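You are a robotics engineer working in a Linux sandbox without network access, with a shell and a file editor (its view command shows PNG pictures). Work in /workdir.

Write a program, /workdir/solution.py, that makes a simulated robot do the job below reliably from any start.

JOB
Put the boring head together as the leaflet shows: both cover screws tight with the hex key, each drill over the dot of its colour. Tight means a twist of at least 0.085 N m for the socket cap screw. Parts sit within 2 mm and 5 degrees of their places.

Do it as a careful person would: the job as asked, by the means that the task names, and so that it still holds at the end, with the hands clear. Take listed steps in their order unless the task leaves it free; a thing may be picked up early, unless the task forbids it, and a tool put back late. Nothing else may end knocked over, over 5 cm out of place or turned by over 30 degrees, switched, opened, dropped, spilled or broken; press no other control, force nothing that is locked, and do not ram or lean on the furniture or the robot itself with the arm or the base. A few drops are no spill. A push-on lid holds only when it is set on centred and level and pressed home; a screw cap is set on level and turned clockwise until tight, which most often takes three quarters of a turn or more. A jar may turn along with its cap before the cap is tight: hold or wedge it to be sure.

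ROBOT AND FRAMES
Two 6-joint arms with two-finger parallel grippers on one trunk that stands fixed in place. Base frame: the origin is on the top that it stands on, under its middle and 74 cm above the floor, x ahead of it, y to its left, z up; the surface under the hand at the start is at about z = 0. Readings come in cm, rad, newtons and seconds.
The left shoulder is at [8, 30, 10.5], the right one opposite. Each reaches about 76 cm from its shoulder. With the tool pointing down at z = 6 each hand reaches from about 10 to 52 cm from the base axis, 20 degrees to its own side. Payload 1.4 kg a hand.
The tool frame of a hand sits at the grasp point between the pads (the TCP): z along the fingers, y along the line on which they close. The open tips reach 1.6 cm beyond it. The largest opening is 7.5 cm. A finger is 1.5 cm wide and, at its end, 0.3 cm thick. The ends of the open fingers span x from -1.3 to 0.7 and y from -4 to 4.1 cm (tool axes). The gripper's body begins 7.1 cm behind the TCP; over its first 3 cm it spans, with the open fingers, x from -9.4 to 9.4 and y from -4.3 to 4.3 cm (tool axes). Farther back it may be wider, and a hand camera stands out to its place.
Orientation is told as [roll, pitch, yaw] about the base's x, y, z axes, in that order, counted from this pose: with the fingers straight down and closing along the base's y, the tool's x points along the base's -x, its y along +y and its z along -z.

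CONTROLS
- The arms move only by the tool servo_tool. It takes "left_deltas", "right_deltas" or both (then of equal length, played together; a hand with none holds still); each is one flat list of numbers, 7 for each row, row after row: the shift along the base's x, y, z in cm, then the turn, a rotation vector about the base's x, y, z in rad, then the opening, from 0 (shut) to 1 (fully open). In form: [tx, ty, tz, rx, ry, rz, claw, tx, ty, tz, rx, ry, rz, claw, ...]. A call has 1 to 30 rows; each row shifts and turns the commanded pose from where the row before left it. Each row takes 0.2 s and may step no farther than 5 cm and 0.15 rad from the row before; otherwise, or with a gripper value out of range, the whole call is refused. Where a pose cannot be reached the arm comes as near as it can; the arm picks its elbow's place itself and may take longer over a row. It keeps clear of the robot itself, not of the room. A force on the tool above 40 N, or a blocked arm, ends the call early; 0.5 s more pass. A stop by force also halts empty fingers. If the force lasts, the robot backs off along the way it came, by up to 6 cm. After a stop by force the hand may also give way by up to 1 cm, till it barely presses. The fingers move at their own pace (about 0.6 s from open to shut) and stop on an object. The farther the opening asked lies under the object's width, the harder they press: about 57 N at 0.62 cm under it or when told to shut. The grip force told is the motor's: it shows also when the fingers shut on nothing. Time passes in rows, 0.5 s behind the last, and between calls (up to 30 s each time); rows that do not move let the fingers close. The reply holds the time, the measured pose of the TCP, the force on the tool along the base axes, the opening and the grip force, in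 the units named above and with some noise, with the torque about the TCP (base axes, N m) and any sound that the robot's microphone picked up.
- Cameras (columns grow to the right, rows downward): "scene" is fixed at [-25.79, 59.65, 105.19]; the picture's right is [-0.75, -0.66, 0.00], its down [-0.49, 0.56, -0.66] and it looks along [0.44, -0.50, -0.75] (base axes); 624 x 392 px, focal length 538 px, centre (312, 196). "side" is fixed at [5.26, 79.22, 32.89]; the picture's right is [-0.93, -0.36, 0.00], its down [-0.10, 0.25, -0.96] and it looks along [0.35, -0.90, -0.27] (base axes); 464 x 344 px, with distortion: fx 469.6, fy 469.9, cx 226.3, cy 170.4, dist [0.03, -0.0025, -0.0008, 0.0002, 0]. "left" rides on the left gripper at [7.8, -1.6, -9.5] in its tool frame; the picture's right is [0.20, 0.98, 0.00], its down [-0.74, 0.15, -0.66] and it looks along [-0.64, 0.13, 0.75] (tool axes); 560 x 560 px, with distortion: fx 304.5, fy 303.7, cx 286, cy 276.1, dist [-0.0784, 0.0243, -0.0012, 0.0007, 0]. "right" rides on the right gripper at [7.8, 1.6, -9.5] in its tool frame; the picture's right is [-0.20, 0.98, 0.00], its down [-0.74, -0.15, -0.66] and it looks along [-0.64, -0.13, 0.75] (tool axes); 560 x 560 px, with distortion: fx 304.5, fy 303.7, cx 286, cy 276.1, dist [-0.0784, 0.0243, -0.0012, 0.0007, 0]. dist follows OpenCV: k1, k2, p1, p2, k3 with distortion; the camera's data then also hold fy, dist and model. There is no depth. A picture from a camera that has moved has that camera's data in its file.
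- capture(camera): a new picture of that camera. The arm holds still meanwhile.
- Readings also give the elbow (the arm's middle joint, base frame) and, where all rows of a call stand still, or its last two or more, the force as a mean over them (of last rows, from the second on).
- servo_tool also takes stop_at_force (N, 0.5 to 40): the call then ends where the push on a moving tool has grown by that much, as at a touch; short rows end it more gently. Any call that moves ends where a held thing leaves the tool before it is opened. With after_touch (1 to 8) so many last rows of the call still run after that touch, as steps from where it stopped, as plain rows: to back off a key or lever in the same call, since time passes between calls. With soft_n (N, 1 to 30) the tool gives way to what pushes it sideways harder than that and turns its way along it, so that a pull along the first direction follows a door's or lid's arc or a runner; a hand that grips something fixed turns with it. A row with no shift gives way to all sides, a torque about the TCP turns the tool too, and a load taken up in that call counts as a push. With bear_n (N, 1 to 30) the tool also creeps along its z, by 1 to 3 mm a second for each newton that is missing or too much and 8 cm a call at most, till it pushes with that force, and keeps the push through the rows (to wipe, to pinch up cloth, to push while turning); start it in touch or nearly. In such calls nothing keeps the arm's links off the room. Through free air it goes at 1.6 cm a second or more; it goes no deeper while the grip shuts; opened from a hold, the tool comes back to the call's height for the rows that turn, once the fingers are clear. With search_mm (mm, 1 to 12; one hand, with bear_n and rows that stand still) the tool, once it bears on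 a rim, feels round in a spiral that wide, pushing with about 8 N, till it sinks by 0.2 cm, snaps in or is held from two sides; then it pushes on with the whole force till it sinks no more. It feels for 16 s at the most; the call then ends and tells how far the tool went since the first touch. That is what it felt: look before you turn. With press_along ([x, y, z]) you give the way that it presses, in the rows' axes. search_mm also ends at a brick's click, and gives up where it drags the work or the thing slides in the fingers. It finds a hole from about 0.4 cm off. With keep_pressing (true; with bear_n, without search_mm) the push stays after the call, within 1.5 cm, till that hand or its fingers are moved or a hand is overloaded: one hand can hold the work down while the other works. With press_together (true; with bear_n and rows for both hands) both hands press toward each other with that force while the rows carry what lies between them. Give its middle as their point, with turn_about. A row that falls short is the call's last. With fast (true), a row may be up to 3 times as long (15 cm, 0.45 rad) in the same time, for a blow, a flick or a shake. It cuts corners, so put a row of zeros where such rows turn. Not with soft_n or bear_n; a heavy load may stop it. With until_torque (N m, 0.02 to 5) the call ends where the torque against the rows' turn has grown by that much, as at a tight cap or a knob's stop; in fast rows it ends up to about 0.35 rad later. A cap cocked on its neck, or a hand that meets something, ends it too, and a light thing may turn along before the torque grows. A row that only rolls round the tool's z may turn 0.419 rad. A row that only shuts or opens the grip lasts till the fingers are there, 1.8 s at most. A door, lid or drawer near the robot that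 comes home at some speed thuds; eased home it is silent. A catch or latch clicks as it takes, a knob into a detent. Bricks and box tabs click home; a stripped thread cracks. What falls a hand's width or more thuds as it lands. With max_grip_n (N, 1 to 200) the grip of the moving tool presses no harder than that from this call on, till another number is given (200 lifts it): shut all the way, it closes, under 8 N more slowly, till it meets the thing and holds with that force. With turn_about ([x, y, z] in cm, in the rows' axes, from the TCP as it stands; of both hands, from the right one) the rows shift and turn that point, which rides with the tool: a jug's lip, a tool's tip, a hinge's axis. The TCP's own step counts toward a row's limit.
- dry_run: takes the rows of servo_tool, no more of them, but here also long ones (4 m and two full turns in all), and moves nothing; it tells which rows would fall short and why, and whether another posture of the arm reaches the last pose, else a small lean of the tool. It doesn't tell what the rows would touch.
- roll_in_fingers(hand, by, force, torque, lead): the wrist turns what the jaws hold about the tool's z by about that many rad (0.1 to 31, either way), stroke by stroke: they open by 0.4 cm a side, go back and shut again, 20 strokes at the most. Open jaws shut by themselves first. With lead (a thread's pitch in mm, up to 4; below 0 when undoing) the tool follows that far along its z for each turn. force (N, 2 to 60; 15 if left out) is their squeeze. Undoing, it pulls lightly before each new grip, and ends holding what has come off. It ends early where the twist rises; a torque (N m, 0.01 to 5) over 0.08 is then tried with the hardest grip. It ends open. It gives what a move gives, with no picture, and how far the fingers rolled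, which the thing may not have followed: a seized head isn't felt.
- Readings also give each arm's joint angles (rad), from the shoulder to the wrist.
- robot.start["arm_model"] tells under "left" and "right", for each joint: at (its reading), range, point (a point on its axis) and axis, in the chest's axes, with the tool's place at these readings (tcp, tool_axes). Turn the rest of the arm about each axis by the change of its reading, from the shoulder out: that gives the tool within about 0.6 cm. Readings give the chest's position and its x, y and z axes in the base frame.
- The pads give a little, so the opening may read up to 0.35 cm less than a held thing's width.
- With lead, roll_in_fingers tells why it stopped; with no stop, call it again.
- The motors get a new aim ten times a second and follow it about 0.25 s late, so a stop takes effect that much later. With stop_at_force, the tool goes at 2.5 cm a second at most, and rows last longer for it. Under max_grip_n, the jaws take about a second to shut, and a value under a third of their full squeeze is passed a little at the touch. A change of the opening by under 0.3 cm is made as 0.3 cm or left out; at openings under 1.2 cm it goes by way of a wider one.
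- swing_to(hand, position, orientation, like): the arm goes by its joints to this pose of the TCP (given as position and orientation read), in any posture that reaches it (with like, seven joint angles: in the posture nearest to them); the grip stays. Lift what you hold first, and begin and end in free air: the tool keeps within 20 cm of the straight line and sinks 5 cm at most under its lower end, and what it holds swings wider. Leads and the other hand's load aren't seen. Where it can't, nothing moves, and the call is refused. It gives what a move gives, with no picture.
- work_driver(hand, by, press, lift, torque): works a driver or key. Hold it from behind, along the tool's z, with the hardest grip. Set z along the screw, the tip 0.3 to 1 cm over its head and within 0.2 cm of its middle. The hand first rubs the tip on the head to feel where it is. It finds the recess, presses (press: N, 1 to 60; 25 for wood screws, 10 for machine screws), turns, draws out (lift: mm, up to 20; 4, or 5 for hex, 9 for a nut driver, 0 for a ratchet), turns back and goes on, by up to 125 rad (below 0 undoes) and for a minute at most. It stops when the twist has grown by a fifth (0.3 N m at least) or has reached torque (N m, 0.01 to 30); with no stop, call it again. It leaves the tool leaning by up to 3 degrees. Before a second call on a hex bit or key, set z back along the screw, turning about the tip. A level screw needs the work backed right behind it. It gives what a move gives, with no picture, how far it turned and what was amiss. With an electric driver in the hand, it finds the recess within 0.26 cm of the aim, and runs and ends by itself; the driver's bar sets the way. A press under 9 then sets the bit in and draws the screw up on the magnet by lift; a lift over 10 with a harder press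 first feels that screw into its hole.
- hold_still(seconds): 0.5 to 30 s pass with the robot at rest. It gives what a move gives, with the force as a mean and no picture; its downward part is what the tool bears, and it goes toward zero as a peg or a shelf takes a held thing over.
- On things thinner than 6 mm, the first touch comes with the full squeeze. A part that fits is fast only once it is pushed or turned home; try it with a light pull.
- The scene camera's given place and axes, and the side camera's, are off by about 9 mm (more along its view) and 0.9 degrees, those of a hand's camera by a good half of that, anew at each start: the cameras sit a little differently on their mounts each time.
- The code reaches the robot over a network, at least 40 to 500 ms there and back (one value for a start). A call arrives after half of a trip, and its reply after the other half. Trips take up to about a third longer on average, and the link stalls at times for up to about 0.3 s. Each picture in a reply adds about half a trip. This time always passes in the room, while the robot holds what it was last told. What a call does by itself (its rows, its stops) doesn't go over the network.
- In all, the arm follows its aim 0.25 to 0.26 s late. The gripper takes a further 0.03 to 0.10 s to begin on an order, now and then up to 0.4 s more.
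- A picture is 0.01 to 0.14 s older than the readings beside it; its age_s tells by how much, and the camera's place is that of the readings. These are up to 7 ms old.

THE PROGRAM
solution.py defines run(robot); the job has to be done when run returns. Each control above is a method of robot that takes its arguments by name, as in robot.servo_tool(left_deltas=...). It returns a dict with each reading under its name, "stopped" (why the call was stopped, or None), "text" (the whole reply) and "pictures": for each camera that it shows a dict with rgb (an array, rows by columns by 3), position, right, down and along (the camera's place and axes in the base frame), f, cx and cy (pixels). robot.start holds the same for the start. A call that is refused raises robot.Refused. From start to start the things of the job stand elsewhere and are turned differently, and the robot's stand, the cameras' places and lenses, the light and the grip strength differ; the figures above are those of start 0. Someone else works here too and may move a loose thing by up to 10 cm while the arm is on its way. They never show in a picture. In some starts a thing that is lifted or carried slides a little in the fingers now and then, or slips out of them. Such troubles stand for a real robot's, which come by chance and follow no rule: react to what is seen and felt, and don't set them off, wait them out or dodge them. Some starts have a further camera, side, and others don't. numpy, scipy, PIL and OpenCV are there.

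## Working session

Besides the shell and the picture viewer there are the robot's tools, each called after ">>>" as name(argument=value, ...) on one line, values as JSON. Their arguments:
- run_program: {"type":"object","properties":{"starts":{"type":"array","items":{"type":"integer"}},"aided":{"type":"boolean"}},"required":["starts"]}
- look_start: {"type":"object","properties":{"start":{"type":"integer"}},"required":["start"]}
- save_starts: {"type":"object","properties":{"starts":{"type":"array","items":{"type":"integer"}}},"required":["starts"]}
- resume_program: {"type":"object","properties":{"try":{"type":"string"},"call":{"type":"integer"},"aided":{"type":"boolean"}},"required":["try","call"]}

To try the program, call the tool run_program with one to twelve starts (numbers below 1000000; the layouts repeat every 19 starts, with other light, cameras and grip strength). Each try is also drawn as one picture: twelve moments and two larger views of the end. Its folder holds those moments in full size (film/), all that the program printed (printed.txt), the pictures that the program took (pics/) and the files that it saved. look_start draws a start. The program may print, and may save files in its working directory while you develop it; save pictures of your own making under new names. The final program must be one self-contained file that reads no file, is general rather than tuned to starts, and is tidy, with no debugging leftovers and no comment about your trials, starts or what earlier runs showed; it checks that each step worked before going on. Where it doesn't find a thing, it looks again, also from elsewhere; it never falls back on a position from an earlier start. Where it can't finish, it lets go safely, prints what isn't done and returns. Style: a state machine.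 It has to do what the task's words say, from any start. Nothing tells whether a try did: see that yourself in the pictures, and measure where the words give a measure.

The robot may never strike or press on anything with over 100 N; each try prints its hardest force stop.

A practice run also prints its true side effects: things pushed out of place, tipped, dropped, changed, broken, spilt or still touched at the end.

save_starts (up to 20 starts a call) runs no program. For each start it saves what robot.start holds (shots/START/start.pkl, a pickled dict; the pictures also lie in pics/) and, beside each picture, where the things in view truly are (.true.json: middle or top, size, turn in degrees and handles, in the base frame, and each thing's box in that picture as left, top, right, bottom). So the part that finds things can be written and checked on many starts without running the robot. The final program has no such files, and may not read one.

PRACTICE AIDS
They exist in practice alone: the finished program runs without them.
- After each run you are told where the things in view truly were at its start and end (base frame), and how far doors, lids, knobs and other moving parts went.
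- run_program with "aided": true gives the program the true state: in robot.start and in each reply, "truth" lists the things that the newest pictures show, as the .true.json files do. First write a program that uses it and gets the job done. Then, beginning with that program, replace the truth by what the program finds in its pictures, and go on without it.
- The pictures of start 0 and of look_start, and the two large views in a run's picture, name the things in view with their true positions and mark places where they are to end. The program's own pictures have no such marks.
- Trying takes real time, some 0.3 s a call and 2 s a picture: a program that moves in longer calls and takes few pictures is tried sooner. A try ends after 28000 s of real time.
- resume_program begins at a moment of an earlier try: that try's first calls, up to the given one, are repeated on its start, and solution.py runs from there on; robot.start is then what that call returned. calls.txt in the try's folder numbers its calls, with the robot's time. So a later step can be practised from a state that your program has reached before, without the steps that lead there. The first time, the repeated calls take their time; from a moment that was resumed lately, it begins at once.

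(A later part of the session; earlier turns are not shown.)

```bash
cd /workdir; cat src/h_carrying.py src/i_key.py
```

```text
# ---------------------------------------------------------------------------
# Taking a part up and setting it down
# ---------------------------------------------------------------------------

# Where a part is tried around a hole, one after another: along and across the camera's view, which shows the latter better
TRIALS = [(0.0, 0.0)] * 3 + [(1.3 * r * math.cos(2.4 * k), 0.9 * r * math.sin(2.4 * k)) for k, r in enumerate(np.linspace(0.06, 0.2, 12))]
STRETCH = 0.8       # how far a part is sent below where it is: that makes the push when it is stopped
ARM_GIVE = 0.15     # how much too low it then reads
KEY_HOVER = 2.2     # over the mouth of a hole, which clears the head of a screw in it


def trial_offset(hand, number):
    view = (hand.pose @ hand.calibration.mount)[:3, 2]
    return apply(rz(math.atan2(view[1], view[0])), (*TRIALS[number % len(TRIALS)], 0))[:2]


def find_held(bench, hand, picture):
    """Refits the held part to a picture. Tells whether it is still between the fingers."""
    kind, tool = hand.held.kind, picture.pose @ inv(hand.calibration.mount)
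    guess, others = tool @ hand.held.pose, bench.fixtures + bench.solids()
    pivot, downward = apply(guess, UP * hand.grip.height), np.r_[UP - tool[:3, 1] * tool[2, 1], 0, 0, 0]
    firm = fit_edges(kind.shape, guess, spreads(0.025, 0.008, tool), pivot, picture, others, (2, 1))
    slid = fit_edges(kind.shape, guess, np.c_[spreads((0.07, 0.04, 0.07), (0.012, 0.15, 0.012), tool), 0.4 * downward], pivot,
                     picture, others, (12, 6, 3, 1.5, 1))
    fit = firm if firm.support > slid.support - max(0.12, 5 / (slid.count + 10)) and firm.strain < 5 else slid
    if fit.support > 0.45:
        hand.held.pose = inv(tool) @ fit.pose
    return fit.support > 0.45


def look_at_held(bench, hand):
    picture = bench.look(hand)
    if not find_held(bench, hand, picture):
        raise Trouble(f"the {hand.held.kind.name} is not as it should be in the {hand.name} hand")
    return picture


def sink(hand, goal, deepest):
    """Lowers the held part stretch by stretch, to some depth under a pose at most. Tells how far over that pose it was stopped."""
    def height():
        return (hand.pose @ hand.held.pose)[2, 3] - goal[2, 3]

    while True:
        before = height()
        hand.move_to(shift(z=max(before - STRETCH, -deepest)) @ goal @ inv(hand.held.pose), step=0.4, touching=True)
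        if height() > before - 0.35:
            return height() + ARM_GIVE


def range_by_touch(bench, hand, height, most):
    """A picture shows the ray on which the held part's foot is; that it bears on a top of known height tells where on that ray."""
    picture = bench.look(hand, is_touching=True)
    if picture.trusted and find_held(bench, hand, picture):
        tool = picture.pose @ inv(hand.calibration.mount)
        pose = tool @ hand.held.pose
        error = (pose[:3, 3] - picture.eye) * (height - pose[2, 3]) / (pose[2, 3] - picture.eye[2])
        if norm(error) < most:
            fit = fit_edges(hand.held.kind.shape, shift_by(error) @ pose, spreads(0.002, 0.06 * norm(error) + 0.001, tool), pose[:3, 3] + error,
                            picture, bench.fixtures + bench.solids(), (6, 3, 1.5, 1))
            hand.held.pose = inv(tool) @ fit.pose


def range_key(bench, hand, mouth, aside):
    """The key is long, and may be far from where it seems: it is set down on the top beside a hole, and left hovering there."""
    across = unit(np.cross(UP, (hand.pose @ hand.calibration.mount)[:3, 2]))
    beside = shift_by(math.copysign(aside, -across @ mouth[:3, 3]) * across) @ mouth
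    hand.settle(shift(z=KEY_HOVER) @ beside @ inv(hand.held.pose), 0.15, tries=2)
    height = sink(hand, beside, 2.4)
    hand.move_to(shift(z=height - ARM_GIVE - 0.2) @ beside @ inv(hand.held.pose), touching=True)
    range_by_touch(bench, hand, mouth[2, 3], 2.0)
    hand.move_to(shift(z=KEY_HOVER) @ beside @ inv(hand.held.pose))


def take_up(bench, part, carry):
    hand, grip, kind = carry.hand, carry.grip, part.kind

    def tool(height):
        return shift(z=height) @ kind.aligned(part.pose, carry.take) @ inv(carry.hold)

    def check():
        before = part.middle
        bench.take_stock(bench.look(hand))
        if part not in bench.parts or part.seat or norm(part.middle - before) > 1.0:
            raise Trouble(f"the {kind.name} is not as it was")
        if np.isinf(Grasp(hand, grip, carry.hold[None]).costs(bench.room([part]), kind, kind.aligned(part.pose, carry.take)[None], -0.12)):
            raise Trouble(f"there is no room for the fingers at the {kind.name}")

    hand.open_to(grip.opening)
    bench.travel(hand, hand.joints_for(tool(kind.lift)))
    check()
    hand.settle(tool(kind.lift), 0.25, tries=2)
    hand.move_to(tool(0.3))
    check()
    hand.settle(tool(0), 0.1, tries=3)
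    if norm(difference(hand.pose, tool(0))[:3]) > 0.35:
        raise Trouble(f"the fingers don't get down to the {kind.name}")
    hold = inv(hand.pose) @ kind.aligned(part.pose, carry.take)
    hand.open_to(0)
    bench.parts.remove(part)
    if not -0.4 < hand.width - grip.width < 0.25:
        trouble = Trouble(f"the fingers closed to {hand.width:.2f} cm on the {kind.name}")
        if hand.width < 0.15:
            bench.empty_grasps.append(part.middle)
        hand.open_to(grip.opening)
        bench.suspect(part.middle)
        raise trouble
    pinched = apply(hold, UP * grip.height)     # the fingers centre the part and turn it square to their faces
    hold = twisted(hold, np.r_[0, -pinched[1], 0, rotvec(turn_onto(hold[:3, :3] @ carry.hold[1, :3], np.eye(3)[1]))], pinched)
    hand.held, hand.grip = Part(kind, hold), grip
    hand.rise(kind.lift)
    look_at_held(bench, hand)


def bring_over(bench, hand, place):
    """Brings the held part to just over a place, or over the mouth of its hole."""
    def tool(height):
        return shift(z=height) @ place.pose @ inv(hand.held.pose)

    kind = hand.held.kind
    bench.travel(hand, hand.joints_for(tool(max(kind.lift, place.depth + 0.8))))
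    look_at_held(bench, hand)
    if np.isinf(Grasp(hand, hand.grip, hand.held.pose[None], is_made=True).costs(bench.room(), kind, place.pose[None], -0.12)):
        raise Trouble(f"the {kind.name} has slid in the fingers")
    hand.settle(tool(max(kind.lift, place.depth + 0.8)), 0.25, tries=2)
    hand.move_to(tool(place.depth + (KEY_HOVER if kind is KEY else 0.4)))
    look_at_held(bench, hand)


class Insertion:
    """Puts the held part into a hole by touch. Positions count from the part's place."""

    def __init__(self, bench, hand, place):
        self.bench, self.hand, self.place = bench, hand, place
        self.spot = np.zeros(2)
        self.home = max(place.depth / 4, 0.45)      # a part that is stopped below this height is home

    def tool(self, height):
        return shift(*self.spot, height) @ self.place.pose @ inv(self.hand.held.pose)

    @property
    def position(self):
        return (self.hand.pose @ self.hand.held.pose)[:3, 3] - self.place.pose[:3, 3]

    def dip(self):
        return sink(self.hand, shift(*self.spot) @ self.place.pose, STRETCH)

    def run(self):
        """Dips the part at the hole's mouth, here and there, till it sinks in and goes home."""
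        hand, depth, mouth = self.hand, self.place.depth, shift(z=self.place.depth) @ self.place.pose
        for number in range(len(TRIALS)):
            if hand.held.kind is KEY and number % 5 == 0:
                hand.move_to(self.tool(depth + KEY_HOVER))
                range_key(self.bench, hand, mouth, 0.9)
            self.spot = trial_offset(hand, number)
            hand.move_to(self.tool(depth + 0.3))
            if number % 4 == 2:
                look_at_held(self.bench, hand)
            hand.settle(self.tool(depth + 0.3), 0.1, tries=1)
            height = self.dip()
            for wiggle in range(5):
                if self.home <= height < depth - 0.5:
                    hand.move_to(self.tool(height), touching=True)
                    self.spot = self.position[:2] + 0.1 * np.array([math.cos(2.5 * wiggle), math.sin(2.5 * wiggle)])
                    height = self.dip()
            hand.move_to(self.tool(self.position[2] - 0.2), touching=True)
            if height < self.home:
                return
            if number % 4 == 0 and height >= depth - 0.5:
                range_by_touch(self.bench, hand, mouth[2, 3], 0.45)
        hand.move_to(self.tool(depth + 0.5))
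        raise Trouble(f"the {hand.held.kind.name} does not go in")


def set_down(hand, place):
    hand.move_to(shift(z=-0.2) @ place.pose @ inv(hand.held.pose), step=0.3, touching=True)


def let_go(bench, hand):
    """Opens the fingers, withdraws and looks at the part that was left."""
    part = Part(hand.held.kind, hand.pose @ hand.held.pose)
    hand.held = None
    hand.open_to(hand.grip.opening)
    bench.parts.append(part)
    hand.rise(part.kind.lift)
    bench.take_stock(bench.look(hand))


def nudge(bench, part, push):
    """Pushes a part along stretch by stretch, and no farther than it goes easily."""
    hand, over = push.hand, shift(z=3.2) @ push.start
    hand.open_to(0)
    bench.travel(hand, hand.joints_for(over))
    bench.look(hand)
    hand.settle(over, 0.25, tries=2)
    hand.move_to(shift(z=0.3) @ push.start)
    hand.settle(push.start, 0.1, tries=2)
    along, gone = unit(push.way), 0.0
    while gone < norm(push.way) - 0.3:
        hand.move_to(shift_by((gone + STRETCH) * along) @ push.start, step=0.4, touching=True)
        before, gone = gone, (hand.pose - push.start)[:3, 3] @ along
        if gone < before + 0.15:
            break
    hand.move_to(shift_by((gone - 0.4) * along) @ push.start)
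    hand.rise(5)
    hand.open_to(FULL_OPENING)
    bench.parts.remove(part)
    bench.suspect(part.middle + push.way)
    bench.take_stock(bench.look(hand))


def lay_down(bench, hand):
    """Lowers a part, however it sits in the fingers, till it meets a free spot of the mat, and lets go of it there."""
    kind = hand.held.kind
    spot, _ = next(bench.free_spots(hand.held, [bench.midway + (14 if hand.name == "left" else -14)]))
    over = shift(*spot[:2], MAT_TOP + kind.length + 4) @ rz(math.pi / 2 * (kind is COVER)) @ DOWN
    options = hand.calibration.joints(over @ rz(np.array([0, math.pi])))
    bench.travel(hand, options[joint_margin(options).argmax()])
    over = hand.pose
    for depth in np.arange(0.5, over[2, 3] - MAT_TOP - 1.8, 0.5):
        if hand.slide(shift(z=-depth) @ over, touching=True) or hand.pose[2, 3] > over[2, 3] - depth + 0.3:
            break
    hand.held = None
    hand.open_to(FULL_OPENING if kind is COVER else hand.grip.opening + 1.5)
    hand.rise(kind.lift)
    bench.suspect(over[:3, 3])
    bench.take_stock(bench.look(hand))


# ---------------------------------------------------------------------------
# Driving a screw with the key
# ---------------------------------------------------------------------------

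SIXTH_TURN = math.pi / 3
SEEK_TURN = SIXTH_TURN / 3      # made on the head to find the socket; in a longer one the tip would walk off
THREAD_PITCH = 0.15
KEY_PRESS = 0.8         # how far below the head's top the key's tip is sent
STIFF_TWIST = 0.12      # N m: a stroke stops when the twist has grown by this much
FINAL_TWIST = 0.32      # N m as read, of which the wrist's friction makes up to 0.1


def longest_stroke(hand, hold, centre):
    """The key's spin at the start of the longest stroke that an arm can make over a screw, and that stroke."""
    spins = np.arange(48) * SIXTH_TURN / 8
    poses = shift(*centre, np.array([4.8, 6.4]))[:, None] @ rz(spins) @ inv(hold)
    margins = joint_margin(hand.calibration.joints(poses)).min(0)
    for sixths in (3, 2):
        worst = np.min([np.roll(margins, k) for k in range(8 * sixths + 1)], 0)
        if worst.max() > 0.04:
            return spins[worst.argmax()], sixths * SIXTH_TURN
    return 0.0, 0.0


def driving_station(place):
    """The station of the key over a screw: it needs a grip on the handle and an arm that can make a good stroke."""
    def costs(grasp):
        strokes = [longest_stroke(grasp.hand, hold, place.pose[:2, 3])[1] * (grasp.grip is HANDLE_GRIP) for hold in grasp.holds]
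        return np.array([[4 * (math.pi / stroke - 1) if stroke else np.inf] * 2 for stroke in strokes])

    return Station(place, KEY.spins(place.pose), cache(costs))


class Driver:
    """Turns a screw home stroke by stroke, drawing the key out of the socket for each way back."""

    def __init__(self, bench, hand, screw):
        self.bench, self.hand, self.screw = bench, hand, screw
        self.offset = np.zeros(2)       # of the screw from its seat, as the key's tip reads in it
        self.start = self.stroke = self.spin = 0.0
        self.misses = self.strokes = 0

    def tool(self, place, height, spin):
        return shift(*place, height) @ rz(spin) @ inv(self.hand.held.pose)

    @property
    def centre(self):
        return self.screw.seat.pose[:2, 3] + self.offset

    @property
    def top(self):
        """The height that the key's tip reads when it bears on the head."""
        return self.screw.pose[2, 3] + SCREW.length - ARM_GIVE

    @property
    def tip(self):
        return (self.hand.pose @ self.hand.held.pose)[:3, 3]

    @property
    def engaged(self):
        return -0.6 < self.tip[2] - self.top < -0.19 and norm(self.tip[:2] - self.centre) < 0.55

    def turn(self, place, height, spin, **options):
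        path = [self.hand.joints_for(T) for T in self.tool(place, height, np.linspace(self.spin, spin, 20)[1:])]
        stopped, self.spin = self.hand.drive(path, turn=0.14, touching=True, **options), spin
        if stopped:
            self.spin += math.remainder(yaw_of(self.hand.pose @ self.hand.held.pose) - spin, 2 * math.pi)
        return stopped

    def draw_out(self):
        """Straight up, as the tip may be beside the head."""
        self.hand.move_to(self.tool(self.tip[:2], self.top + 0.7, self.spin))

    def set_screw_foot(self, height):
        seat = self.screw.seat.pose
        self.screw.pose = shift(z=np.clip(height, TIGHT_SCREW_FOOT, seat[2, 3]) - seat[2, 3]) @ seat

    def measure(self):
        """Refits the key, and the screw's height, as its axis is known. Tells whether the screw showed well enough."""
        bench, hand, screw = self.bench, self.hand, self.screw
        picture = look_at_held(bench, hand)
        others = bench.fixtures + bench.solids([screw]) + KEY.shape.placed(hand.pose @ hand.held.pose)
        guess = shift(z=(TIGHT_SCREW_FOOT - screw.seat.pose[2, 3]) / 2) @ screw.seat.pose
        fit = fit_edges(SCREW.shape, guess, spreads((0.03, 0.03, 0.3), 0.005), guess[:3, 3], picture, others, (4, 2, 1))
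        if picture.trusted and fit.is_good:
            self.set_screw_foot(fit.pose[2, 3])
        return picture.trusted and fit.is_good

    def approach(self):
        """Brings the key over the screw, and learns by a touch on the cover where its tip truly is."""
        self.start, self.stroke = longest_stroke(self.hand, self.hand.held.pose, self.centre)
        if not self.stroke:
            raise Trouble("the arm can't turn the key as it sits in the fingers")
        self.spin = self.start
        self.bench.travel(self.hand, self.hand.joints_for(self.tool(self.centre, self.top + 2.0, self.spin)))
        self.measure()
        range_key(self.bench, self.hand, shift(*self.centre, BODY_TOP + COVER_THICKNESS) @ rz(self.spin), 1.2)

    def make_stroke(self):
        """Tells whether the stroke ended on a rise of the twist."""
        before = self.hand.held.pose
        self.measure()
        if norm((self.hand.held.pose - before)[:3, 3]) > 0.2 or self.misses % 6 == 5:
            self.approach()
        place, first = self.centre + 0.6 * trial_offset(self.hand, self.misses), self.start - self.misses % 3 * SEEK_TURN
        if first != self.spin:
            self.turn(place, self.top + 0.7, first)
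        self.hand.settle(self.tool(place, self.top + 0.45, first), 0.06, tries=3)
        self.hand.move_to(self.tool(place, self.top - KEY_PRESS, first), step=0.4, touching=True)
        landed = self.tip[:2]
        stiff = self.turn(place, self.top - KEY_PRESS, first - SEEK_TURN, until_torque=STIFF_TWIST)
        if not self.engaged:
            self.misses += 1
            return False
        self.offset += (landed - self.centre) / (self.strokes + 2)
        self.misses, self.strokes = 0, self.strokes + 1
        stiff = stiff or self.turn(self.centre, self.top - KEY_PRESS, self.start - self.stroke, until_torque=STIFF_TWIST)
        self.set_screw_foot(self.screw.pose[2, 3] - THREAD_PITCH * (first - self.spin) / (2 * math.pi))
        return bool(stiff)

    def pull_tight(self):
        """Turns on in small steps. Tells whether the twist got as high as it should within the stroke."""
        self.hand.move_to(self.tool(self.centre, self.top - KEY_PRESS, self.spin), touching=True)
        twists = [0.0]
        while min(twists[-2:]) < FINAL_TWIST:
            if self.spin - 0.08 < self.start - self.stroke or self.turn(self.centre, self.top - KEY_PRESS, self.spin - 0.08):
                return False
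            twists.append(self.hand.reply[self.hand.name + "_torque"][2])
        return self.engaged

    def ease_off(self):
        """Lets the arm's twist go, so that the key comes out of the socket freely."""
        self.turn(self.centre, self.tip[2], self.spin + 0.1)

    def go_back(self):
        self.draw_out()
        self.turn(self.centre, self.top + 0.7, self.start)

    def check_seated(self):
        """Lifts the key off and makes sure that the screw's head does not stand proud of the cover."""
        self.draw_out()
        self.hand.rise(1.5)
        if self.measure() and self.screw.pose[2, 3] > TIGHT_SCREW_FOOT + 0.2:
            raise Trouble("the screw is stiff before it is home")
        self.screw.tight = True
```

```bash
cd /workdir; cat src/j_job.py; cat src/a_geometry.py
```

```text
# ---------------------------------------------------------------------------
# The job: a state machine
# ---------------------------------------------------------------------------

SURVEY_LOOKS = 20       # at most, before the work begins
LOOKS_AFTER_LOSS = 6    # for a part that has got away, while there is other work to do
MOST_LOOKS = 45         # for a part that a step needs
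MOST_SETBACKS = 14      # in one step
FINAL_LOOKS = 3


class State(Enum):
    LOCATE = auto()
    CHOOSE = auto()
    SEARCH = auto()
    READ_DOTS = auto()
    NUDGE = auto()
    TAKE = auto()
    BRING = auto()
    INSERT = auto()
    RELEASE = auto()
    APPROACH = auto()
    STROKE = auto()
    PULL_TIGHT = auto()
    RECOVER = auto()
    DUMP = auto()
    INSPECT = auto()
    GIVE_UP = auto()
    FINISH = auto()
    DONE = auto()


@dataclass(frozen=True)
class Step:
    kind: Kind
    place: Place
    drives: bool = False

    def __str__(self):
        where = f"at y = {self.place.offset[1, 3]:.1f} cm in the head"
        if self.kind is KEY:
            return f"tighten the screw {where}" if self.drives else "put the key back into its block"
        return f"put the {self.kind.name} into its place {where}"


class Job:
    def __init__(self, robot):
        self.robot, self.bench, self.key_home = robot, None, None
        self.step = self.part = self.carry = self.push = self.driver = None
        self.hand, self.when_held = None, State.BRING
        self.looks = 0          # since the last part was taken
        self.setbacks = 0       # in this step
        self.fumbles = 0        # with the part that is held
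        self.inspections = 0    # since the last part was taken
        self.given_up = False

    def run(self):
        state = State.LOCATE
        while state is not State.DONE:
            try:
                state = getattr(self, state.name.lower())()
            except (Trouble, self.robot.Refused) as trouble:
                print(f"Setback: {trouble}.")
                self.setbacks += 1
                state = State.RECOVER

    @property
    def whim(self):
        return 0.3 * max(self.setbacks - 1, 0)

    def open_steps(self):
        """What is still to be done, in the leaflet's order."""
        bench, seats = self.bench, self.bench.housing.seats
        steps = [Step(kind, seat) for kind in (SPINDLE, COVER, SCREW) for seat in seats[kind] if not bench.seated(seat)]
        steps += [Step(KEY, seat, drives=True) for seat in seats[SCREW] if not (bench.seated(seat) and bench.seated(seat).tight)]
        steps += [Step(RED_DRILL if redness > 0 else BLACK_DRILL, seat) for seat, redness in zip(seats[RED_DRILL], bench.redness)
                  if not bench.seated(seat)]
        steps += [Step(PIN, seat) for seat in seats[PIN] if not bench.seated(seat)]
        gaps = [difference(key.pose, KEY.aligned(self.key_home.pose, key.pose)) for key in bench.loose(KEY) if self.key_home]
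        if self.key_home and not any(norm(gap[:3]) < 0.5 and norm(gap[3:]) < 0.3 for gap in gaps):
            steps.append(Step(KEY, self.key_home))
        return steps

    def planner(self, part, without=(), keep_clear=None):
        stopovers = [place for place in self.bench.stopovers(part) if keep_clear is None or norm(place.pose[:2, 3] - keep_clear[:2]) > 7]
        return Planner(self.bench.room([part, *without]), self.bench.hands, part, stopovers, self.whim)

    def plan(self, part, step, without=()):
        planner = self.planner(part, without)
        return planner.to(driving_station(step.place) if step.drives else planner.station(step.place))

    def begin(self, part, chain, drives=False):
        self.part, self.carry, self.hand = part, chain[0], chain[0].hand
        self.when_held = State.APPROACH if drives and len(chain) == 1 else State.BRING
        return self.when_held if self.hand.held else State.TAKE

    def locate(self):
        """Finds the kit in the pictures of the fixed cameras; if need be again, with the hands out of the way."""
        pictures, cameras = self.robot.start["pictures"], [name for name in ("scene", "side") if name in self.robot.start["pictures"]]
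        for _ in range(4):
            for name in cameras:
                kit = locate_kit(pictures[name])
                if kit is not None:
                    self.bench = Bench(self.robot, kit)
                    self.hand = self.bench.hands[0]
                    self.hand.open_to(FULL_OPENING)
                    return State.CHOOSE
            self.robot.servo_tool(left_deltas=[-2, 3, 1, 0, 0, 0, 1] * 2, right_deltas=[-2, -3, 1, 0, 0, 0, 1] * 2)
            pictures = {name: self.robot.capture(camera=name)["pictures"][name] for name in cameras}
        print("Not done: nothing of the job, as the kit was not found.")
        return State.DONE

    def choose(self):
        """Decides what to do next from what is known of the bench."""
        bench = self.bench
        is_lacking = any(bench.lacks(kind) for kind in KINDS)
        if not bench.surveyed:
            if self.looks < SURVEY_LOOKS and (is_lacking or not all(hand.is_calibrated for hand in bench.hands)):
                return State.SEARCH
            bench.surveyed = True
        steps = [step for step in self.open_steps() if not self.given_up or step.place is self.key_home]
        if not steps:
            return State.DUMP if bench.holder else State.INSPECT if self.inspections < FINAL_LOOKS else State.FINISH
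        if steps[0] != self.step:
            self.step, self.setbacks = steps[0], 0
        if bench.holder:
            return self.choose_for_held(bench.holder.held, steps)
        if self.step.kind in (RED_DRILL, BLACK_DRILL) and bench.unread_dots.any():
            return State.READ_DOTS if self.looks < MOST_LOOKS else State.GIVE_UP
        if not bench.loose(self.step.kind):
            return State.SEARCH if self.looks < MOST_LOOKS else State.GIVE_UP
        if is_lacking and self.looks < LOOKS_AFTER_LOSS and bench.unseen.sum() > 10:
            return State.SEARCH
        return self.choose_part()

    def choose_for_held(self, part, steps):
        """A held part goes on to its place if its turn has come and it sits well in the fingers, and else aside."""
        step = next((step for step in steps if step.kind is part.kind and (step == self.step or step.place is self.key_home)), None)
        if step and self.fumbles < 2:
            chain = self.plan(part, step)
            if cost_of(chain) < math.inf:
                return self.begin(part, chain, step.drives)
        chain = self.planner(part).aside()
        return self.begin(part, chain) if self.fumbles < 4 and cost_of(chain) < math.inf else State.DUMP

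    def choose_part(self):
        """Picks the part for the step, or one that is in the way."""
        bench, step = self.bench, self.step
        for other in bench.in_the_way(step.kind, step.place):
            chain = self.plan(other, step) if other.kind is step.kind else self.planner(other, keep_clear=other.middle).aside()
            return self.begin(other, chain, step.drives and other.kind is KEY) if cost_of(chain) < math.inf else self.choose_push([other])
        parts, plans = sorted(bench.loose(step.kind), key=lambda part: norm(part.middle - step.place.pose[:3, 3])), []
        for part in parts:
            plans.append((part, self.plan(part, step)))
            if cost_of(plans[-1][1]) < CARRY_COST + 2:
                break
        part, chain = min(plans, key=lambda plan: cost_of(plan[1]))
        if cost_of(chain) < math.inf:
            return self.begin(part, chain, step.drives)
        for part in parts:
            near = [other for other in bench.parts if other is not part and not other.seat and norm(other.middle - part.middle) < 12]
            if near and cost_of(self.plan(part, step, near)) < math.inf:
                for other in sorted(near, key=lambda other: norm(other.middle - part.middle)):
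                    chain = self.planner(other, keep_clear=part.middle).aside()
                    if cost_of(chain) < math.inf:
                        return self.begin(other, chain)
        return self.choose_push(parts)

    def choose_push(self, parts):
        """Parts that can't be gripped are looked at again from close by, and then pushed to where they can."""
        bench = self.bench
        print(f"Setback: there is no way to grip the {parts[0].kind.name}.")
        self.setbacks += 1
        if self.setbacks >= MOST_SETBACKS:
            return State.GIVE_UP
        for self.part in parts * (self.setbacks >= 2):
            self.push = plan_push(bench.room([self.part]), bench.hands, self.part, self.whim)
            if self.push.cost < math.inf and self.part.seen_from < 30:
                return State.NUDGE
        for part in parts:
            part.seen_from = math.inf
        middles = np.array([part.middle for part in parts])
        return self.look_out(bench.hands, lambda picture: picture.shows(picture.project(middles), FAR / 2) @ norm(middles - picture.eye) ** -2)

    def look_out(self, hands, worth):
        self.looks += 1
        self.hand, joints = self.bench.best_lookout(hands, worth)
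        self.hand.open_to(FULL_OPENING)
        self.bench.travel(self.hand, joints)
        self.bench.take_stock(self.bench.look(self.hand))
        return State.CHOOSE

    def search(self):
        bench = self.bench
        if bench.unseen.sum() < 5:
            bench.suspect_everywhere()
        hands = [hand for hand in bench.hands if not hand.is_calibrated]
        return self.look_out(hands if hands and self.looks > 8 else bench.hands, bench.worth_for_search)

    def read_dots(self):
        return self.look_out(self.bench.hands, self.bench.worth_for_dots)

    def inspect(self):
        self.inspections += 1
        return self.look_out(self.bench.hands, self.bench.worth_for_check)

    def nudge(self):
        self.hand, self.looks = self.push.hand, 0
        nudge(self.bench, self.part, self.push)
        return State.CHOOSE

    def take(self):
        self.looks = self.fumbles = self.inspections = 0
        if self.part.kind is KEY and self.key_home is None:
            is_upright = tilt_of(self.part.pose) < 0.3
            self.key_home = KEY.sockets[0].moved_to(KEY.sockets[0].pose @ rz(is_upright * yaw_of(self.part.pose)))
        take_up(self.bench, self.part, self.carry)
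        if self.when_held is State.BRING:
            planner = self.planner(self.hand.held)
            self.carry = planner.carry(planner.start, planner.station(self.carry.put))
        return self.when_held if self.carry.cost < math.inf else State.CHOOSE

    def bring(self):
        bring_over(self.bench, self.hand, self.carry.put)
        return State.INSERT

    def insert(self):
        if self.carry.put.depth:
            Insertion(self.bench, self.hand, self.carry.put).run()
        else:
            set_down(self.hand, self.carry.put)
        return State.RELEASE

    def release(self):
        """Whether the part sits where it should is seen in the picture taken here: a step stays open until it does."""
        let_go(self.bench, self.hand)
        self.setbacks += 0.5
        return State.CHOOSE if self.setbacks < MOST_SETBACKS else State.GIVE_UP

    def approach(self):
        self.driver = Driver(self.bench, self.hand, self.bench.seated(self.step.place))
        self.driver.approach()
        return State.STROKE

    def stroke(self):
        if self.driver.misses > 17 or self.driver.strokes > 30:
            raise Trouble("the key does not drive the screw home")
        if self.driver.make_stroke():
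            return State.PULL_TIGHT
        self.driver.go_back()
        return State.STROKE

    def pull_tight(self):
        is_tight = self.driver.pull_tight()
        self.driver.ease_off()
        if not is_tight:
            self.driver.go_back()
            return State.STROKE
        self.driver.check_seated()
        self.fumbles = 0
        return State.CHOOSE

    def recover(self):
        """Gets the hand clear, finds out whether it still holds its part, and looks at what is there now."""
        bench, hand = self.bench, self.hand
        if self.setbacks >= MOST_SETBACKS:
            return State.GIVE_UP
        if hand.has_lost_hold:
            bench.suspect((hand.pose @ hand.held.pose)[:3, 3])
            hand.held, self.looks = None, 0
            hand.rise(3)
        self.fumbles += 1
        for _ in range(3):
            if clearance(bench.room(), hand, hand.joints[None], hand.balls())[0] < BERTH / 2:
                hand.rise(2.5)
        if hand.held:
            hand.open_to(0)
            bench.take_stock(bench.look(hand), hand.held.kind.shape.placed(hand.pose @ hand.held.pose))
        else:
            hand.open_to(max(hand.width, 3.5))
            bench.take_stock(bench.look(hand))
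        return State.CHOOSE

    def dump(self):
        lay_down(self.bench, self.bench.holder)
        self.looks = 0
        return State.CHOOSE

    def give_up(self):
        """Leaves the assembly as it is; what remains is to put down what is held and to return the key."""
        if self.given_up:
            return State.FINISH
        self.given_up, self.setbacks, self.looks = True, 0, 0
        return State.RECOVER

    def finish(self):
        for hand in self.bench.hands:
            try:
                if hand.held:
                    lay_down(self.bench, hand)
                self.bench.park(hand)
            except (Trouble, self.robot.Refused) as trouble:
                print(f"Not done: clear the {hand.name} hand, as {trouble}.")
        steps = self.open_steps()
        print("\n".join(f"Not done: {step}." for step in steps) or "The boring head is put together.")
        return State.DONE


def run(robot):
    Job(robot).run()
import math
from dataclasses import dataclass, replace
from enum import Enum, auto
from functools import cache, cached_property
from typing import Callable

import cv2
import numpy as np
from scipy.spatial import ConvexHull
from scipy.spatial.transform import Rotation

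# ---------------------------------------------------------------------------
# Poses: 4 x 4 matrices or stacks of them, in cm and rad
# ---------------------------------------------------------------------------

UP = np.array([0.0, 0.0, 1.0])


def about(axis, a):
    a = np.asarray(a, float)
    i, j = (axis + 1) % 3, (axis + 2) % 3
    T = np.zeros(a.shape + (4, 4))
    T[..., axis, axis] = T[..., 3, 3] = 1
    T[..., i, i] = T[..., j, j] = np.cos(a)
    T[..., j, i], T[..., i, j] = np.sin(a), -np.sin(a)
    return T


def rx(a):
    return about(0, a)


def ry(a):
    return about(1, a)


def rz(a):
    return about(2, a)


def shift(x=0.0, y=0.0, z=0.0):
    T = rz(np.zeros(np.broadcast(x, y, z).shape))
    T[..., 0, 3], T[..., 1, 3], T[..., 2, 3] = x, y, z
    return T


def shift_by(vector):
    return shift(*np.moveaxis(np.asarray(vector, float), -1, 0))


def turn_by(vector):
    vector = np.array(vector, float)
    T = rz(np.zeros(vector.shape[:-1]))
    T[..., :3, :3] = Rotation.from_rotvec(vector.reshape(-1, 3)).as_matrix().reshape(vector.shape + (3,))
    return T


def rotvec(T):
    return Rotation.from_matrix(T[..., :3, :3].reshape(-1, 3, 3)).as_rotvec().reshape(T.shape[:-2] + (3,))


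def inv(T):
    return np.linalg.inv(T)


def apply(T, points):
    points = np.asarray(points, float)
    if points.ndim == 1:
        return T[..., :3, :3] @ points + T[..., :3, 3]
    return points @ np.swapaxes(T[..., :3, :3], -1, -2) + T[..., None, :3, 3]


def norm(v):
    return np.linalg.norm(v, axis=-1)


def unit(v):
    return v / (norm(v)[..., None] + 1e-12)


def angle(a, b):
    return np.arccos(np.clip((unit(a) * unit(b)).sum(-1), -1, 1))


def tilt_of(T):
    return float(angle(T[:3, 2], UP))


def heading_of(T):
    """The direction toward which the z axis of a pose is tilted."""
    return math.atan2(T[1, 2], T[0, 2])


def yaw_of(T):
    return math.atan2(T[1, 0], T[0, 0])


def turn_onto(a, b):
    """The smallest rotation that takes the direction a to the direction b."""
    return turn_by(unit(np.cross(a, b)) * angle(a, b))


def twisted(T, twist, pivot):
    """T shifted by twist[:3] and turned by twist[3:] about the point pivot."""
    return shift_by(pivot + twist[..., :3]) @ turn_by(twist[..., 3:]) @ shift_by(-pivot) @ T


def difference(A, B):
    """The twist about the origin of the pose B that takes it to the pose A."""
    return np.concatenate([A[..., :3, 3] - B[..., :3, 3], rotvec(A @ inv(B))], -1)


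def spreads(shifts, turns, frame=np.eye(4)):
    """Twists along and about the axes of a frame, as columns, each one standard deviation long."""
    return np.kron(np.eye(2), frame[:3, :3]) * np.r_[np.broadcast_to(shifts, 3), np.broadcast_to(turns, 3)]
```

```bash
cd /workdir/dev; cat e4.py; cat keyfind.py; cat kd.py; cat plan0.py; cat ../old/stub_key.py; cat stock.py; cat harness.py
```

```text
from harness import *
from plan0 import desc, truth_parts
def rd(h):
    r=h.reply; return f"F{np.array(r[h.name+'_wrist_force'])} T{np.array(r[h.name+'_torque'])} w{h.width:.2f}"
def held(h): return ph(h.pose@h.held.pose)
def org(b):
    k=SHOULDERS['left']@inv(b.hands[0].calibration.shoulder); return (32.5 if k[0,3]<35 else 37.5, 5*round(k[1,3]/5))
def truths(b):
    t=Dev.truth
    if not t: return []
    if isinstance(t,dict): t=t.get('things',t)
    return truth_parts([x for x in t if 'centre' in x and 'yaw' in x and 'tilt' in x],org(b))
def err(b,kind,T):
    m=apply(T,kind.middle); c=[p for p in truths(b) if p.kind is kind]
    if not c: return '(no truth)'
    p=min(c,key=lambda p:norm(p.middle-m))
    return f'(err {m-p.middle} true t{math.degrees(tilt_of(p.pose)):.0f})' if norm(p.middle-m)<2 else '(FALSE?)'
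def pm(p): return f"{p.kind.name}{p.middle.round(1)}t{math.degrees(tilt_of(p.pose)):.0f}"+('*' if p.seat else '')
def hook(obj,name):
    def deco(f):
        o=getattr(obj,name); setattr(obj,name,lambda *a,**k: f(o,*a,**k))
    return deco
@hook(core,'find_held')
def _(o,b,h,p):
    old=h.held.pose; ok=o(b,h,p); f,g=Dev.all[-2:]; k=shift(z=h.grip.height)
    dbg('  held',ok,f'firm s{f.support:.2f} n{f.count} slid s{g.support:.2f}',dd(h.held.pose@k,old@k),held(h),err(b,h.held.kind,h.pose@h.held.pose)); return ok
@hook(Hand,'move_to')
def _(o,h,T,**k):
    o(h,T,**k)
    if k.get('touching') and h.held: dbg('    touch',(T@h.held.pose)[:3,3],held(h),rd(h))
@hook(Driver,'turn')
def _(o,d,*a,**k):
    s=o(d,*a,**k); dbg('    turned',bool(s),held(d.hand),f'top {d.top:.2f} c{d.centre} spin {d.spin:.2f}',rd(d.hand)) if k or a[1]<d.top else 0
    return s
@hook(Bench,'take_stock')
def _(o,b,p,*a):
    old={q:q.seat for q in b.parts}; o(b,p,*a)
    s=''.join(f' +{pm(q)}{err(b,q.kind,q.pose)}' for q in b.parts if q not in old)+''.join(f' -{pm(q)}' for q in old if q not in b.parts)
    s+=''.join(f' ={pm(q)}{err(b,q.kind,q.pose)}' for q in old if q in b.parts and old[q] is not q.seat)
    if s or not p.trusted: dbg('  stock',s if p.trusted else 'untrusted')
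@hook(Job,'begin')
def _(o,j,part,chain,drives=False):
    dbg('PLAN',j.step,'|',pm(part) if not j.bench.holder else 'held '+part.kind.name,desc(chain)); return o(j,part,chain,drives)
def watch(name):
    @hook(Job,name)
    def _(o,j):
        if name=='choose': os.makedirs(Dev.out+'/s',exist_ok=True); save(j,f'{Dev.out}/s/{Dev.n}.pkl')
        elif name not in ('stroke','bring','insert'): dbg(name.upper())
        try: return o(j)
        except Trouble as t: dbg('TROUBLE',name,t); raise
for _s in State:
    if _s is not State.DONE: watch(_s.name.lower())
def quick():
    @hook(Job,'stroke')
    def _(o,j):
        j.driver.screw.tight=True; j.hand.rise(1.5); return State.CHOOSE
def go(j,state=State.CHOOSE):
    j.locate=lambda: state; j.run()
def pack(parts): return [(p.kind.name,p.pose,None if p.seat is None else p.seat.housing.seats[p.kind].index(p.seat),p.tight) for p in parts]
@hook(Bench,'look')
def _(o,b,h,**k):
    p=o(b,h,**k)
    with open(Dev.out+'/looks.pkl','ab') as f:
        pickle.dump(dict(n=Dev.n,npic=Dev.npic,hand=h.name,pose=p.pose,trusted=p.trusted,tint=p.tint,mount=h.calibration.mount,width=h.width,org=org(b),
            held=h.held and (h.held.kind.name,h.pose@h.held.pose),parts=pack(b.parts),truth=pack(truths(b)),fixtures=b.surroundings,housing=b.housing.pose),f)
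    return p
@hook(Bench,'move_housing')
def _(o,b,T):
    t=[p for p in truths(b) if p.kind is COVER and abs(p.pose[0,3])<2]
    dbg('  housing',T[:2,3],f'{math.degrees(yaw_of(T)):.2f}',t and f'cover {t[0].pose[:2,3]}'); o(b,T)
@hook(core,'range_by_touch')
def _(o,b,h,z,m):
    old=h.pose@h.held.pose; o(b,h,z,m); dbg('  ranged',dd(h.pose@h.held.pose,old),f's{Dev.last.support:.2f}',err(b,h.held.kind,h.pose@h.held.pose))
@hook(Job,'nudge')
def _(o,j):
    dbg('  push',pm(j.part),j.push.hand.name,ph(j.push.start),j.push.way,j.push.cost); return o(j)
def chaos(robot,p=0.25,kinds=KINDS,most=4):
    "lets go of held parts on their way, to practise what follows a fall"
    rnd=np.random.default_rng(int(robot.start['pictures']['scene']['rgb'].sum())); n=[0]
    @hook(Bench,'follow')
    def _(o,b,h,path):
        if h.held and h.held.kind in kinds and len(path)>4 and n[0]<most and rnd.random()<(p if h.held.kind is not COVER else 2*p):
            n[0]+=1; h.drive(path[1:rnd.integers(3,len(path))]); dbg('CHAOS',h.held.kind.name,held(h))
            h.open_to(h.width+2); h.open_to(0); raise Trouble('chaos: still held')
        o(b,h,path)
def keytruth():
    t=Dev.truth or []
    if isinstance(t,dict): t=t.get('things',t)
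    return [(x.get('centre'),x.get('yaw'),x.get('tilt'),x.get('size')) for x in t if 'key' in x.get('name','') and 'block' not in x.get('name','')]
def keydrops(robot,most=3):
    "only the key: it is taken out and let fall, again and again"
    rnd=np.random.default_rng(int(robot.start['pictures']['scene']['rgb'].sum())); n=[0]
    @hook(Job,'open_steps')
    def _(o,j): return [s for s in o(j) if s.place is j.key_home]
    @hook(Job,'inspect')
    def _(o,j):
        b=j.bench; dbg('HOME',n[0],keytruth())
        if n[0]>=most or not b.loose(KEY) or j.given_up: return State.FINISH
        key=b.loose(KEY)[0]; pl=j.planner(key); pl.grasps=[g for g in pl.grasps if g.grip is HANDLE_GRIP]
        c=pl.carry(pl.start,pl.station(Place(key.pose,2.8)))
        if c.cost==math.inf: return State.FINISH
        j.begin(key,[c]); j.take(); h=j.hand; n[0]+=1; j.step=None
        for k in range(200):
            T=shift(rnd.uniform(-13,3),rnd.uniform(-24,b.midway+8),rnd.uniform(3,11))@rz(rnd.uniform(0,6.3))@inv(h.held.pose)
            q=h.calibration.joints(T)
            if joint_margin(q)>0.1 and clearance(b.room(),h,q[None],h.balls())[0]>1: break
        b.travel(h,q); dbg('CHAOS',held(h)); h.open_to(h.width+2); h.open_to(0); raise Trouble('chaos')
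    @hook(Bench,'take_stock')
    def _(o,b,p,*a):
        o(b,p,*a)
        for k in b.loose(KEY):
            if k.seen_from<25 and keytruth(): dbg('   key',pm(k),f'hz{k.pose[2,1]:.2f}',np.array(keytruth()[0][0])-(*org(b),0),keytruth()[0][1:3])
from stock import *
def keytruths(run):
    out=[]
    for i,(name,kw,r) in enumerate(records(run)):
        t=r.get('truth') or []
        if isinstance(t,dict): t=t.get('things',t)
        out+=[(i,np.array(x['centre']),x['yaw'],x['tilt']) for x in t if 'hex key' in x.get('name','')]
    return out
run=sys.argv[1]; tr=keytruths(run); lo,hi,step=map(int,sys.argv[2:5]); s=''; n=0
for p,d in looks(run,range(lo,hi,step)):
    if d['held'] or not p.trusted: continue
    t=time.time(); sp=Spotter(p,d['H'],d['fixtures'],[s for o in d['parts'] if o.kind is not KEY for s in o.solids])
    nb=len(sp.blobs((sp.evidence[YELLOW] > 0.9) & (p.likelihood[YELLOW] > 0.15), 0.25, 30))
    F=[q for q in sp.parts([KEY]) if q.kind is KEY]
    near=min(tr,key=lambda x:abs(x[0]-d['n'])) if tr else None
    if nb: print(run[-2:],d['npic'],nb,[f'{pm(q)} hz{q.pose[2,1]:.2f} d{q.seen_from:.0f}' for q in F],near and f"true {near[1]-(*d['org'],0)} t{near[3]} dn{near[0]-d['n']}",f'{time.time()-t:.1f}s')
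import sys,glob,re
# compact view of the driving of screws
f=glob.glob(f'/workdir/runs/{sys.argv[1]}*/log.txt')[0]; lo=int(sys.argv[2]) if len(sys.argv)>2 else 0; hi=int(sys.argv[3]) if len(sys.argv)>3 else 1e9
on=False
for l in open(f):
    n=int(l[1:l.index(' ')])
    if 'APPROACH' in l: on=True
    if not lo<=n<=hi or not on: continue
    if 'PLAN' in l: on=False
    l=re.sub(' +',' ',l.rstrip()).replace('[ ','[')
    m=re.match(r'(#\d+) (p\d+) \d+s turned (\w)\w+ (\[.*?\]) (t\S+) h\S+ top (\S+) c(\[.*?\]) spin (\S+) F\[(.*?)\] T\[(.*?)\]',l)
    if m: print(m[1],m[2],m[3],m[4],m[5],'top',m[6],'c',m[7],'sp',m[8],'Fz',m[9].split()[-1],'Tz',m[10].split()[-1])
    elif 'held' in l and 'PLAN' not in l:
        v=re.search(r'n\d+ slid s\S+ \[(.*?)\] \[(.*?)\]',l)
        if max(abs(float(x)) for x in v[1].split())>0.04 or max(abs(float(x)) for x in v[2].split())>0.5: print(l[:130])
    elif 'touch [' not in l and 'no kit fit' not in l: print(l[:150])
from harness import *
import json
NAMES={'geared spindle':SPINDLE,'socket cap screw':SCREW,'red dowel drill':RED_DRILL,'black dowel drill':BLACK_DRILL,'brass index pin':PIN,'yellow t-handle hex key':KEY,'gear cover plate':COVER}
def truth_parts(things,org):
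    out=[]
    for t in things:
        k=NAMES.get(t['name'])
        if k is None: continue
        c=np.array(t['centre'])-(*org,0)
        if k is COVER: T=shift(*c)@rz(math.radians(t['yaw']+90))@shift(z=-0.4)
        elif k is KEY: T=shift(*c)@rz(math.radians(t['yaw']+90))@shift(z=-4.5)
        else: T=shift(*c)@rz(math.radians(t['yaw']))@ry(math.radians(t['tilt']))@shift(z=-k.length/2)
        out.append(Part(k,T))
    return out
def layout(n):
    s=pickle.load(open(f'/workdir/shots/{n}/start.pkl','rb'))
    class R: start=s
    org=ORIG.get(n%19,(37.5,5)); b=Bench(R,shift(*org)); b.surveyed=True; things={}
    for f in glob.glob(f'/workdir/shots/{n}/pics/*.true.json'):
        for t in json.load(open(f))['things']: things[(t['name'],tuple(t['centre']))]=t
    b.parts=truth_parts(things.values(),org)
    if not any(p.kind is KEY for p in b.parts): b.parts.append(Part(KEY,KEY.sockets[0].pose))
    for p in b.parts:
        if p.kind is SCREW and tilt_of(p.pose)>1: p.pose=SCREW.resting(1.428,heading_of(p.pose),(*p.middle[:2],BOARD.heights(p.middle[None])[0]))
    return b
def desc(chain):
    if cost_of(chain)==math.inf: return 'NONE'
    return ' > '.join(f"{c.hand.name[0]} g{c.grip.height} lean{math.degrees(math.atan2(c.hold[0,2],-c.hold[2,2])):.0f} c{c.cost-CARRY_COST:.1f} @{ph(c.put.pose)}" for c in chain)
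if __name__=='__main__':
  for n in map(int,sys.argv[1:]):
    b=layout(n); print('LAYOUT',n,ORIG.get(n,(37.5,5)),[k.name for k in KINDS if b.lacks(k)]); t=time.time()
    b.redness=np.array([1,-1,1,-1,1,-1.]); j=Job(None); j.bench=b; j.looks=100
    def begin(part,chain,drives=False,o=j.begin):
        if len(chain)>1 or cost_of(chain)>CARRY_COST+2 or part.kind is not j.step.kind or part.kind is KEY: print('  ',f'{time.time()-t:.0f}s',j.step.kind.name,':',part.kind.name,ph(part.pose),desc(chain))
        return o(part,chain,drives)
    j.begin=begin
    for it in range(60):
        s=j.choose()
        if s in (State.SEARCH,State.GIVE_UP):
            print('   STUCK',j.step,[ph(p.pose) for p in b.loose(j.step.kind)])
            if j.step.kind is KEY: break
            c=b.loose(j.step.kind)
            if c: b.parts.remove(c[0])
            p=Part(j.step.kind,j.step.place.pose); p.update(p.pose,10,b.housing); b.parts.append(p); continue
        if s in (State.FINISH,State.DUMP,State.INSPECT,State.NUDGE): print('  ',s); break
        h=j.hand
        if s is State.TAKE: b.parts.remove(j.part); h.held=Part(j.part.kind,j.carry.hold); h.grip=j.carry.grip
        if j.when_held is State.APPROACH: b.seated(j.step.place).tight=True; continue
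        p=Part(h.held.kind,j.carry.put.pose); p.update(p.pose,10,b.housing); b.parts.append(p); h.held=None
    print(f'  {time.time()-t:.0f}s')
import sys; sys.path.insert(0,'/workdir/dev')
from e4 import *
def run(robot):
    Dev.limit=1000; keydrops(robot); launch(robot, lambda r: Job(r).run())
from e4 import *
Dev.draw=False; Dev.verbose=0
KN={k.name:k for k in KINDS}
def unpack(l,H): return [Part(KN[n],T,seat=None if i is None else H.seats[KN[n]][i],tight=t) for n,T,i,t in l]
def looks(run,only=None):
    f=open((glob.glob(f'/workdir/runs/{run}*/looks.pkl')+glob.glob(f'/workdir/v/{run}*/looks.pkl'))[0],'rb'); L={}
    while True:
        try: d=pickle.load(f); L[d['n']]=d
        except EOFError: break
    first=min(L)
    for i,(name,kw,r) in enumerate(records(run)):
        if i>max(L): return
        if i in L and name=='capture' and (only is None or L[i]['npic'] in only):
            d=L[i]; p=Picture(r['pictures'][d['hand']],d['tint']); p.pose=d['mount']; hide_behind_gripper(p,d['width']); p.pose=d['pose']; p.trusted=d['trusted']
            H=Housing(); H.pose=d.get('housing',np.eye(4)); d['H']=H; d['around']=d['fixtures']; d['parts']=unpack(d['parts'],H); d['truth']=unpack(d['truth'],H); d['fixtures']=BOARD.solids+H.solids+d['fixtures']
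            if d['held']: d['fixtures']=d['fixtures']+KN[d['held'][0]].shape.placed(d['held'][1])
            yield p,d
if __name__=='__main__':
  rows=[]; rnd=np.random.default_rng(0)
  for run in sys.argv[2:]:
    for p,d in looks(run):
        if d['held'] or not p.trusted: continue
        for q in d['parts']:
            if q.kind is COVER and q.seat: continue
            real=any(t.kind is q.kind and norm(t.middle-q.middle)<1.0 for t in d['truth']) or q.kind is KEY
            oth=d['fixtures']+[s for o in d['parts'] if o is not q for s in o.solids]
            dist=norm(q.middle-p.eye)
            if dist>45: continue
            f=fit_resting(q.kind,q.pose,0.4,d['H'],p,oth,(4,2,1))
            if f.count>=10: rows.append((q.kind.name,'seat' if q.seat else 'real' if real else 'false',f.count,f.support,dist,run,d['npic']))
            if not q.seat and real and f.count>=10:
                a=rnd.uniform(0,6.28); f=fit_resting(q.kind,shift(4*math.cos(a),4*math.sin(a))@q.pose,0.4,d['H'],p,oth,(4,2,1))
                if f.count>=10: rows.append((q.kind.name,'null',f.count,f.support,dist,run,d['npic']))
  pickle.dump(rows,open(sys.argv[1],'wb'))
import core, traceback
from core import *
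class Dev:
    truth=None; limit=2400; org=None; all=[]; n=0; npic=0; pic=None; fits=[]; out='.'; t=0; draw=True; verbose=True; file=sys.stdout
class Recorder:
    def __init__(s,robot):
        s._r=robot; s.start=robot.start; s.Refused=robot.Refused; s._f=open('calls.pkl','wb'); s._dump('start',{},robot.start)
    def _dump(s,name,kw,r):
        r=dict(r); r['pictures']={k:{**v,'rgb':cv2.imencode('.png',v['rgb'])[1]} for k,v in (r.get('pictures') or {}).items()}
        pickle.dump((name,kw,r),s._f); s._f.flush()
    def __getattr__(s,name):
        def call(**kw):
            r=getattr(s._r,name)(**kw); s._dump(name,kw,r); after(name,kw,r); return r
        return call
def after(name,kw,r):
    Dev.n+=1; Dev.t=r.get('time_s',Dev.t)
    if Dev.t>Dev.limit: raise End('time limit')
    if name=='capture': Dev.truth=r.get('truth')
    ex=[l for l in r.get('text','').split('\n') if ('reach' in l or 'short' in l or 'would meet' in l or 'sound' in l)]
    if ex or r.get('stopped'): dbg(f'  !! {name}',r.get('stopped'),[e[:200] for e in ex])
def dbg(*a):
    if Dev.verbose: print(f'#{Dev.n} p{Dev.npic} {Dev.t:.0f}s',*a,flush=True,file=Dev.file)
def records(run):
    f=open(glob.glob(f'/workdir/runs/{run}*/calls.pkl')[0],'rb')
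    while True:
        try: name,kw,r=pickle.load(f)
        except EOFError: return
        for v in r['pictures'].values(): v['rgb']=cv2.imdecode(v['rgb'],1)
        yield name,kw,r
class End(BaseException): pass
class Replayer:
    class Refused(Exception): pass
    def __init__(s,run,skip=0):
        s._g=records(run); s.start=next(s._g)[2]
        for _ in range(skip): next(s._g)
    def __getattr__(s,name):
        def call(**kw):
            try: n,k,r=next(s._g)
            except StopIteration: raise End('log ends')
            if n!=name: raise End(f'diverged at {Dev.n}: {n} recorded, {name} called')
            after(name,kw,r); return r
        return call
def flush():
    if Dev.pic is not None and Dev.draw:
        os.makedirs(Dev.out+'/ov',exist_ok=True); cv2.imwrite(f'{Dev.out}/ov/{Dev.npic:03d}.jpg',overlay(Dev.pic,Dev.fits,2,(20,20,600,430)),[cv2.IMWRITE_JPEG_QUALITY,88])
    Dev.pic=None; Dev.fits=[]
_fe=core.fit_edges
_em=EdgeMatches.__init__
def em(s,*a): _em(s,*a); Dev.em=s
EdgeMatches.__init__=em
def fe(shape,*a,**k):
    f=_fe(shape,*a,**k); f.matches=[Dev.em] if f.count else []
    if Dev.draw and shape is not BOARD and shape is not HOUSING: mark(f); Dev.fits.append(f)
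    f.shape=shape; Dev.last=f; Dev.all=Dev.all[-5:]+[f]; return f
core.fit_edges=fit_edges=fe
_cap=Hand.capture
def cap(self):
    flush(); Dev.npic+=1; Dev.pic=_cap(self); return Dev.pic
Hand.capture=cap
_learn=Calibration.learn
def learn(self,q,ways,camera,cov):
    T=self.tool(q,ways); Dev.innov=dd(camera@inv(self.mount),T)+f' s{Dev.last.support:.2f} n{Dev.last.count}'; _learn(self,q,ways,camera,cov)
Calibration.learn=learn
_look=Bench.look
def look(self,hand,*a,**k):
    Dev.innov=None; p=_look(self,hand,*a,**k)
    if Dev.verbose>1 or Dev.innov is None: dbg('look',hand.name,Dev.innov or f'no kit fit s{Dev.last.support:.2f} n{Dev.last.count}')
    return p
Bench.look=look
def _ids():
    d={}
    for k in KINDS:
        d[k.name]=k
        for n in ('seats','sockets','grips'):
            for i,o in enumerate(getattr(k,n)): d[f'{k.name}.{n}.{i}']=o
    return d
def save(obj,name):
    ids={id(o):k for k,o in _ids().items()}
    class P(pickle.Pickler):
        def persistent_id(s,o):
            if isinstance(o,(Recorder,Replayer)): return 'robot'
            if id(o) in ids: return ids[id(o)]
            if isinstance(o,Fit): return 'none'
        def reducer_override(s,o):
            if isinstance(o,Picture): return (object.__new__,(Picture,),{k:(v.astype(np.float16) if k=='sight' else v) for k,v in o.__dict__.items() if k not in ('rgb','likelihood')})
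            return NotImplemented
    import gzip
    with gzip.open(name,'wb',1) as f: P(f).dump((obj,Dev.n,Dev.npic))
def load(name,robot):
    import gzip
    ids=_ids()
    class U(pickle.Unpickler):
        def persistent_load(s,i): return robot if i=='robot' else None if i=='none' else ids[i]
    obj,Dev.n,Dev.npic=U(gzip.open(glob.glob(name)[0],'rb')).load(); return obj
def launch(robot,main):
    t=time.time(); Dev.file=open('log.txt','w'); dbg(time.strftime('%X'))
    try: main(Recorder(robot))
    except End as e: print(e)
    except Exception: traceback.print_exc(file=sys.stdout)
    flush(); import resource; print(f'real {time.time()-t:.0f}s cpu {time.process_time():.0f}s calls {Dev.n} pics {Dev.npic} mem {resource.getrusage(0).ru_maxrss//1024}')
def replay(run,main,skip=0):
    Dev.out='/workdir/v'
    try: main(Replayer(run,skip))
    except End as e: print(e)
    flush()
def resume(name,robot):
    b=load('/workdir/runs/'+name,robot); bench=b.bench
    if 'left_position' in robot.start:
        for h in bench.hands:
            old=h.joints; h.note(robot.start)
            if abs(h.joints-old).max()>0.003: h.aim=h.joints
    return b
```

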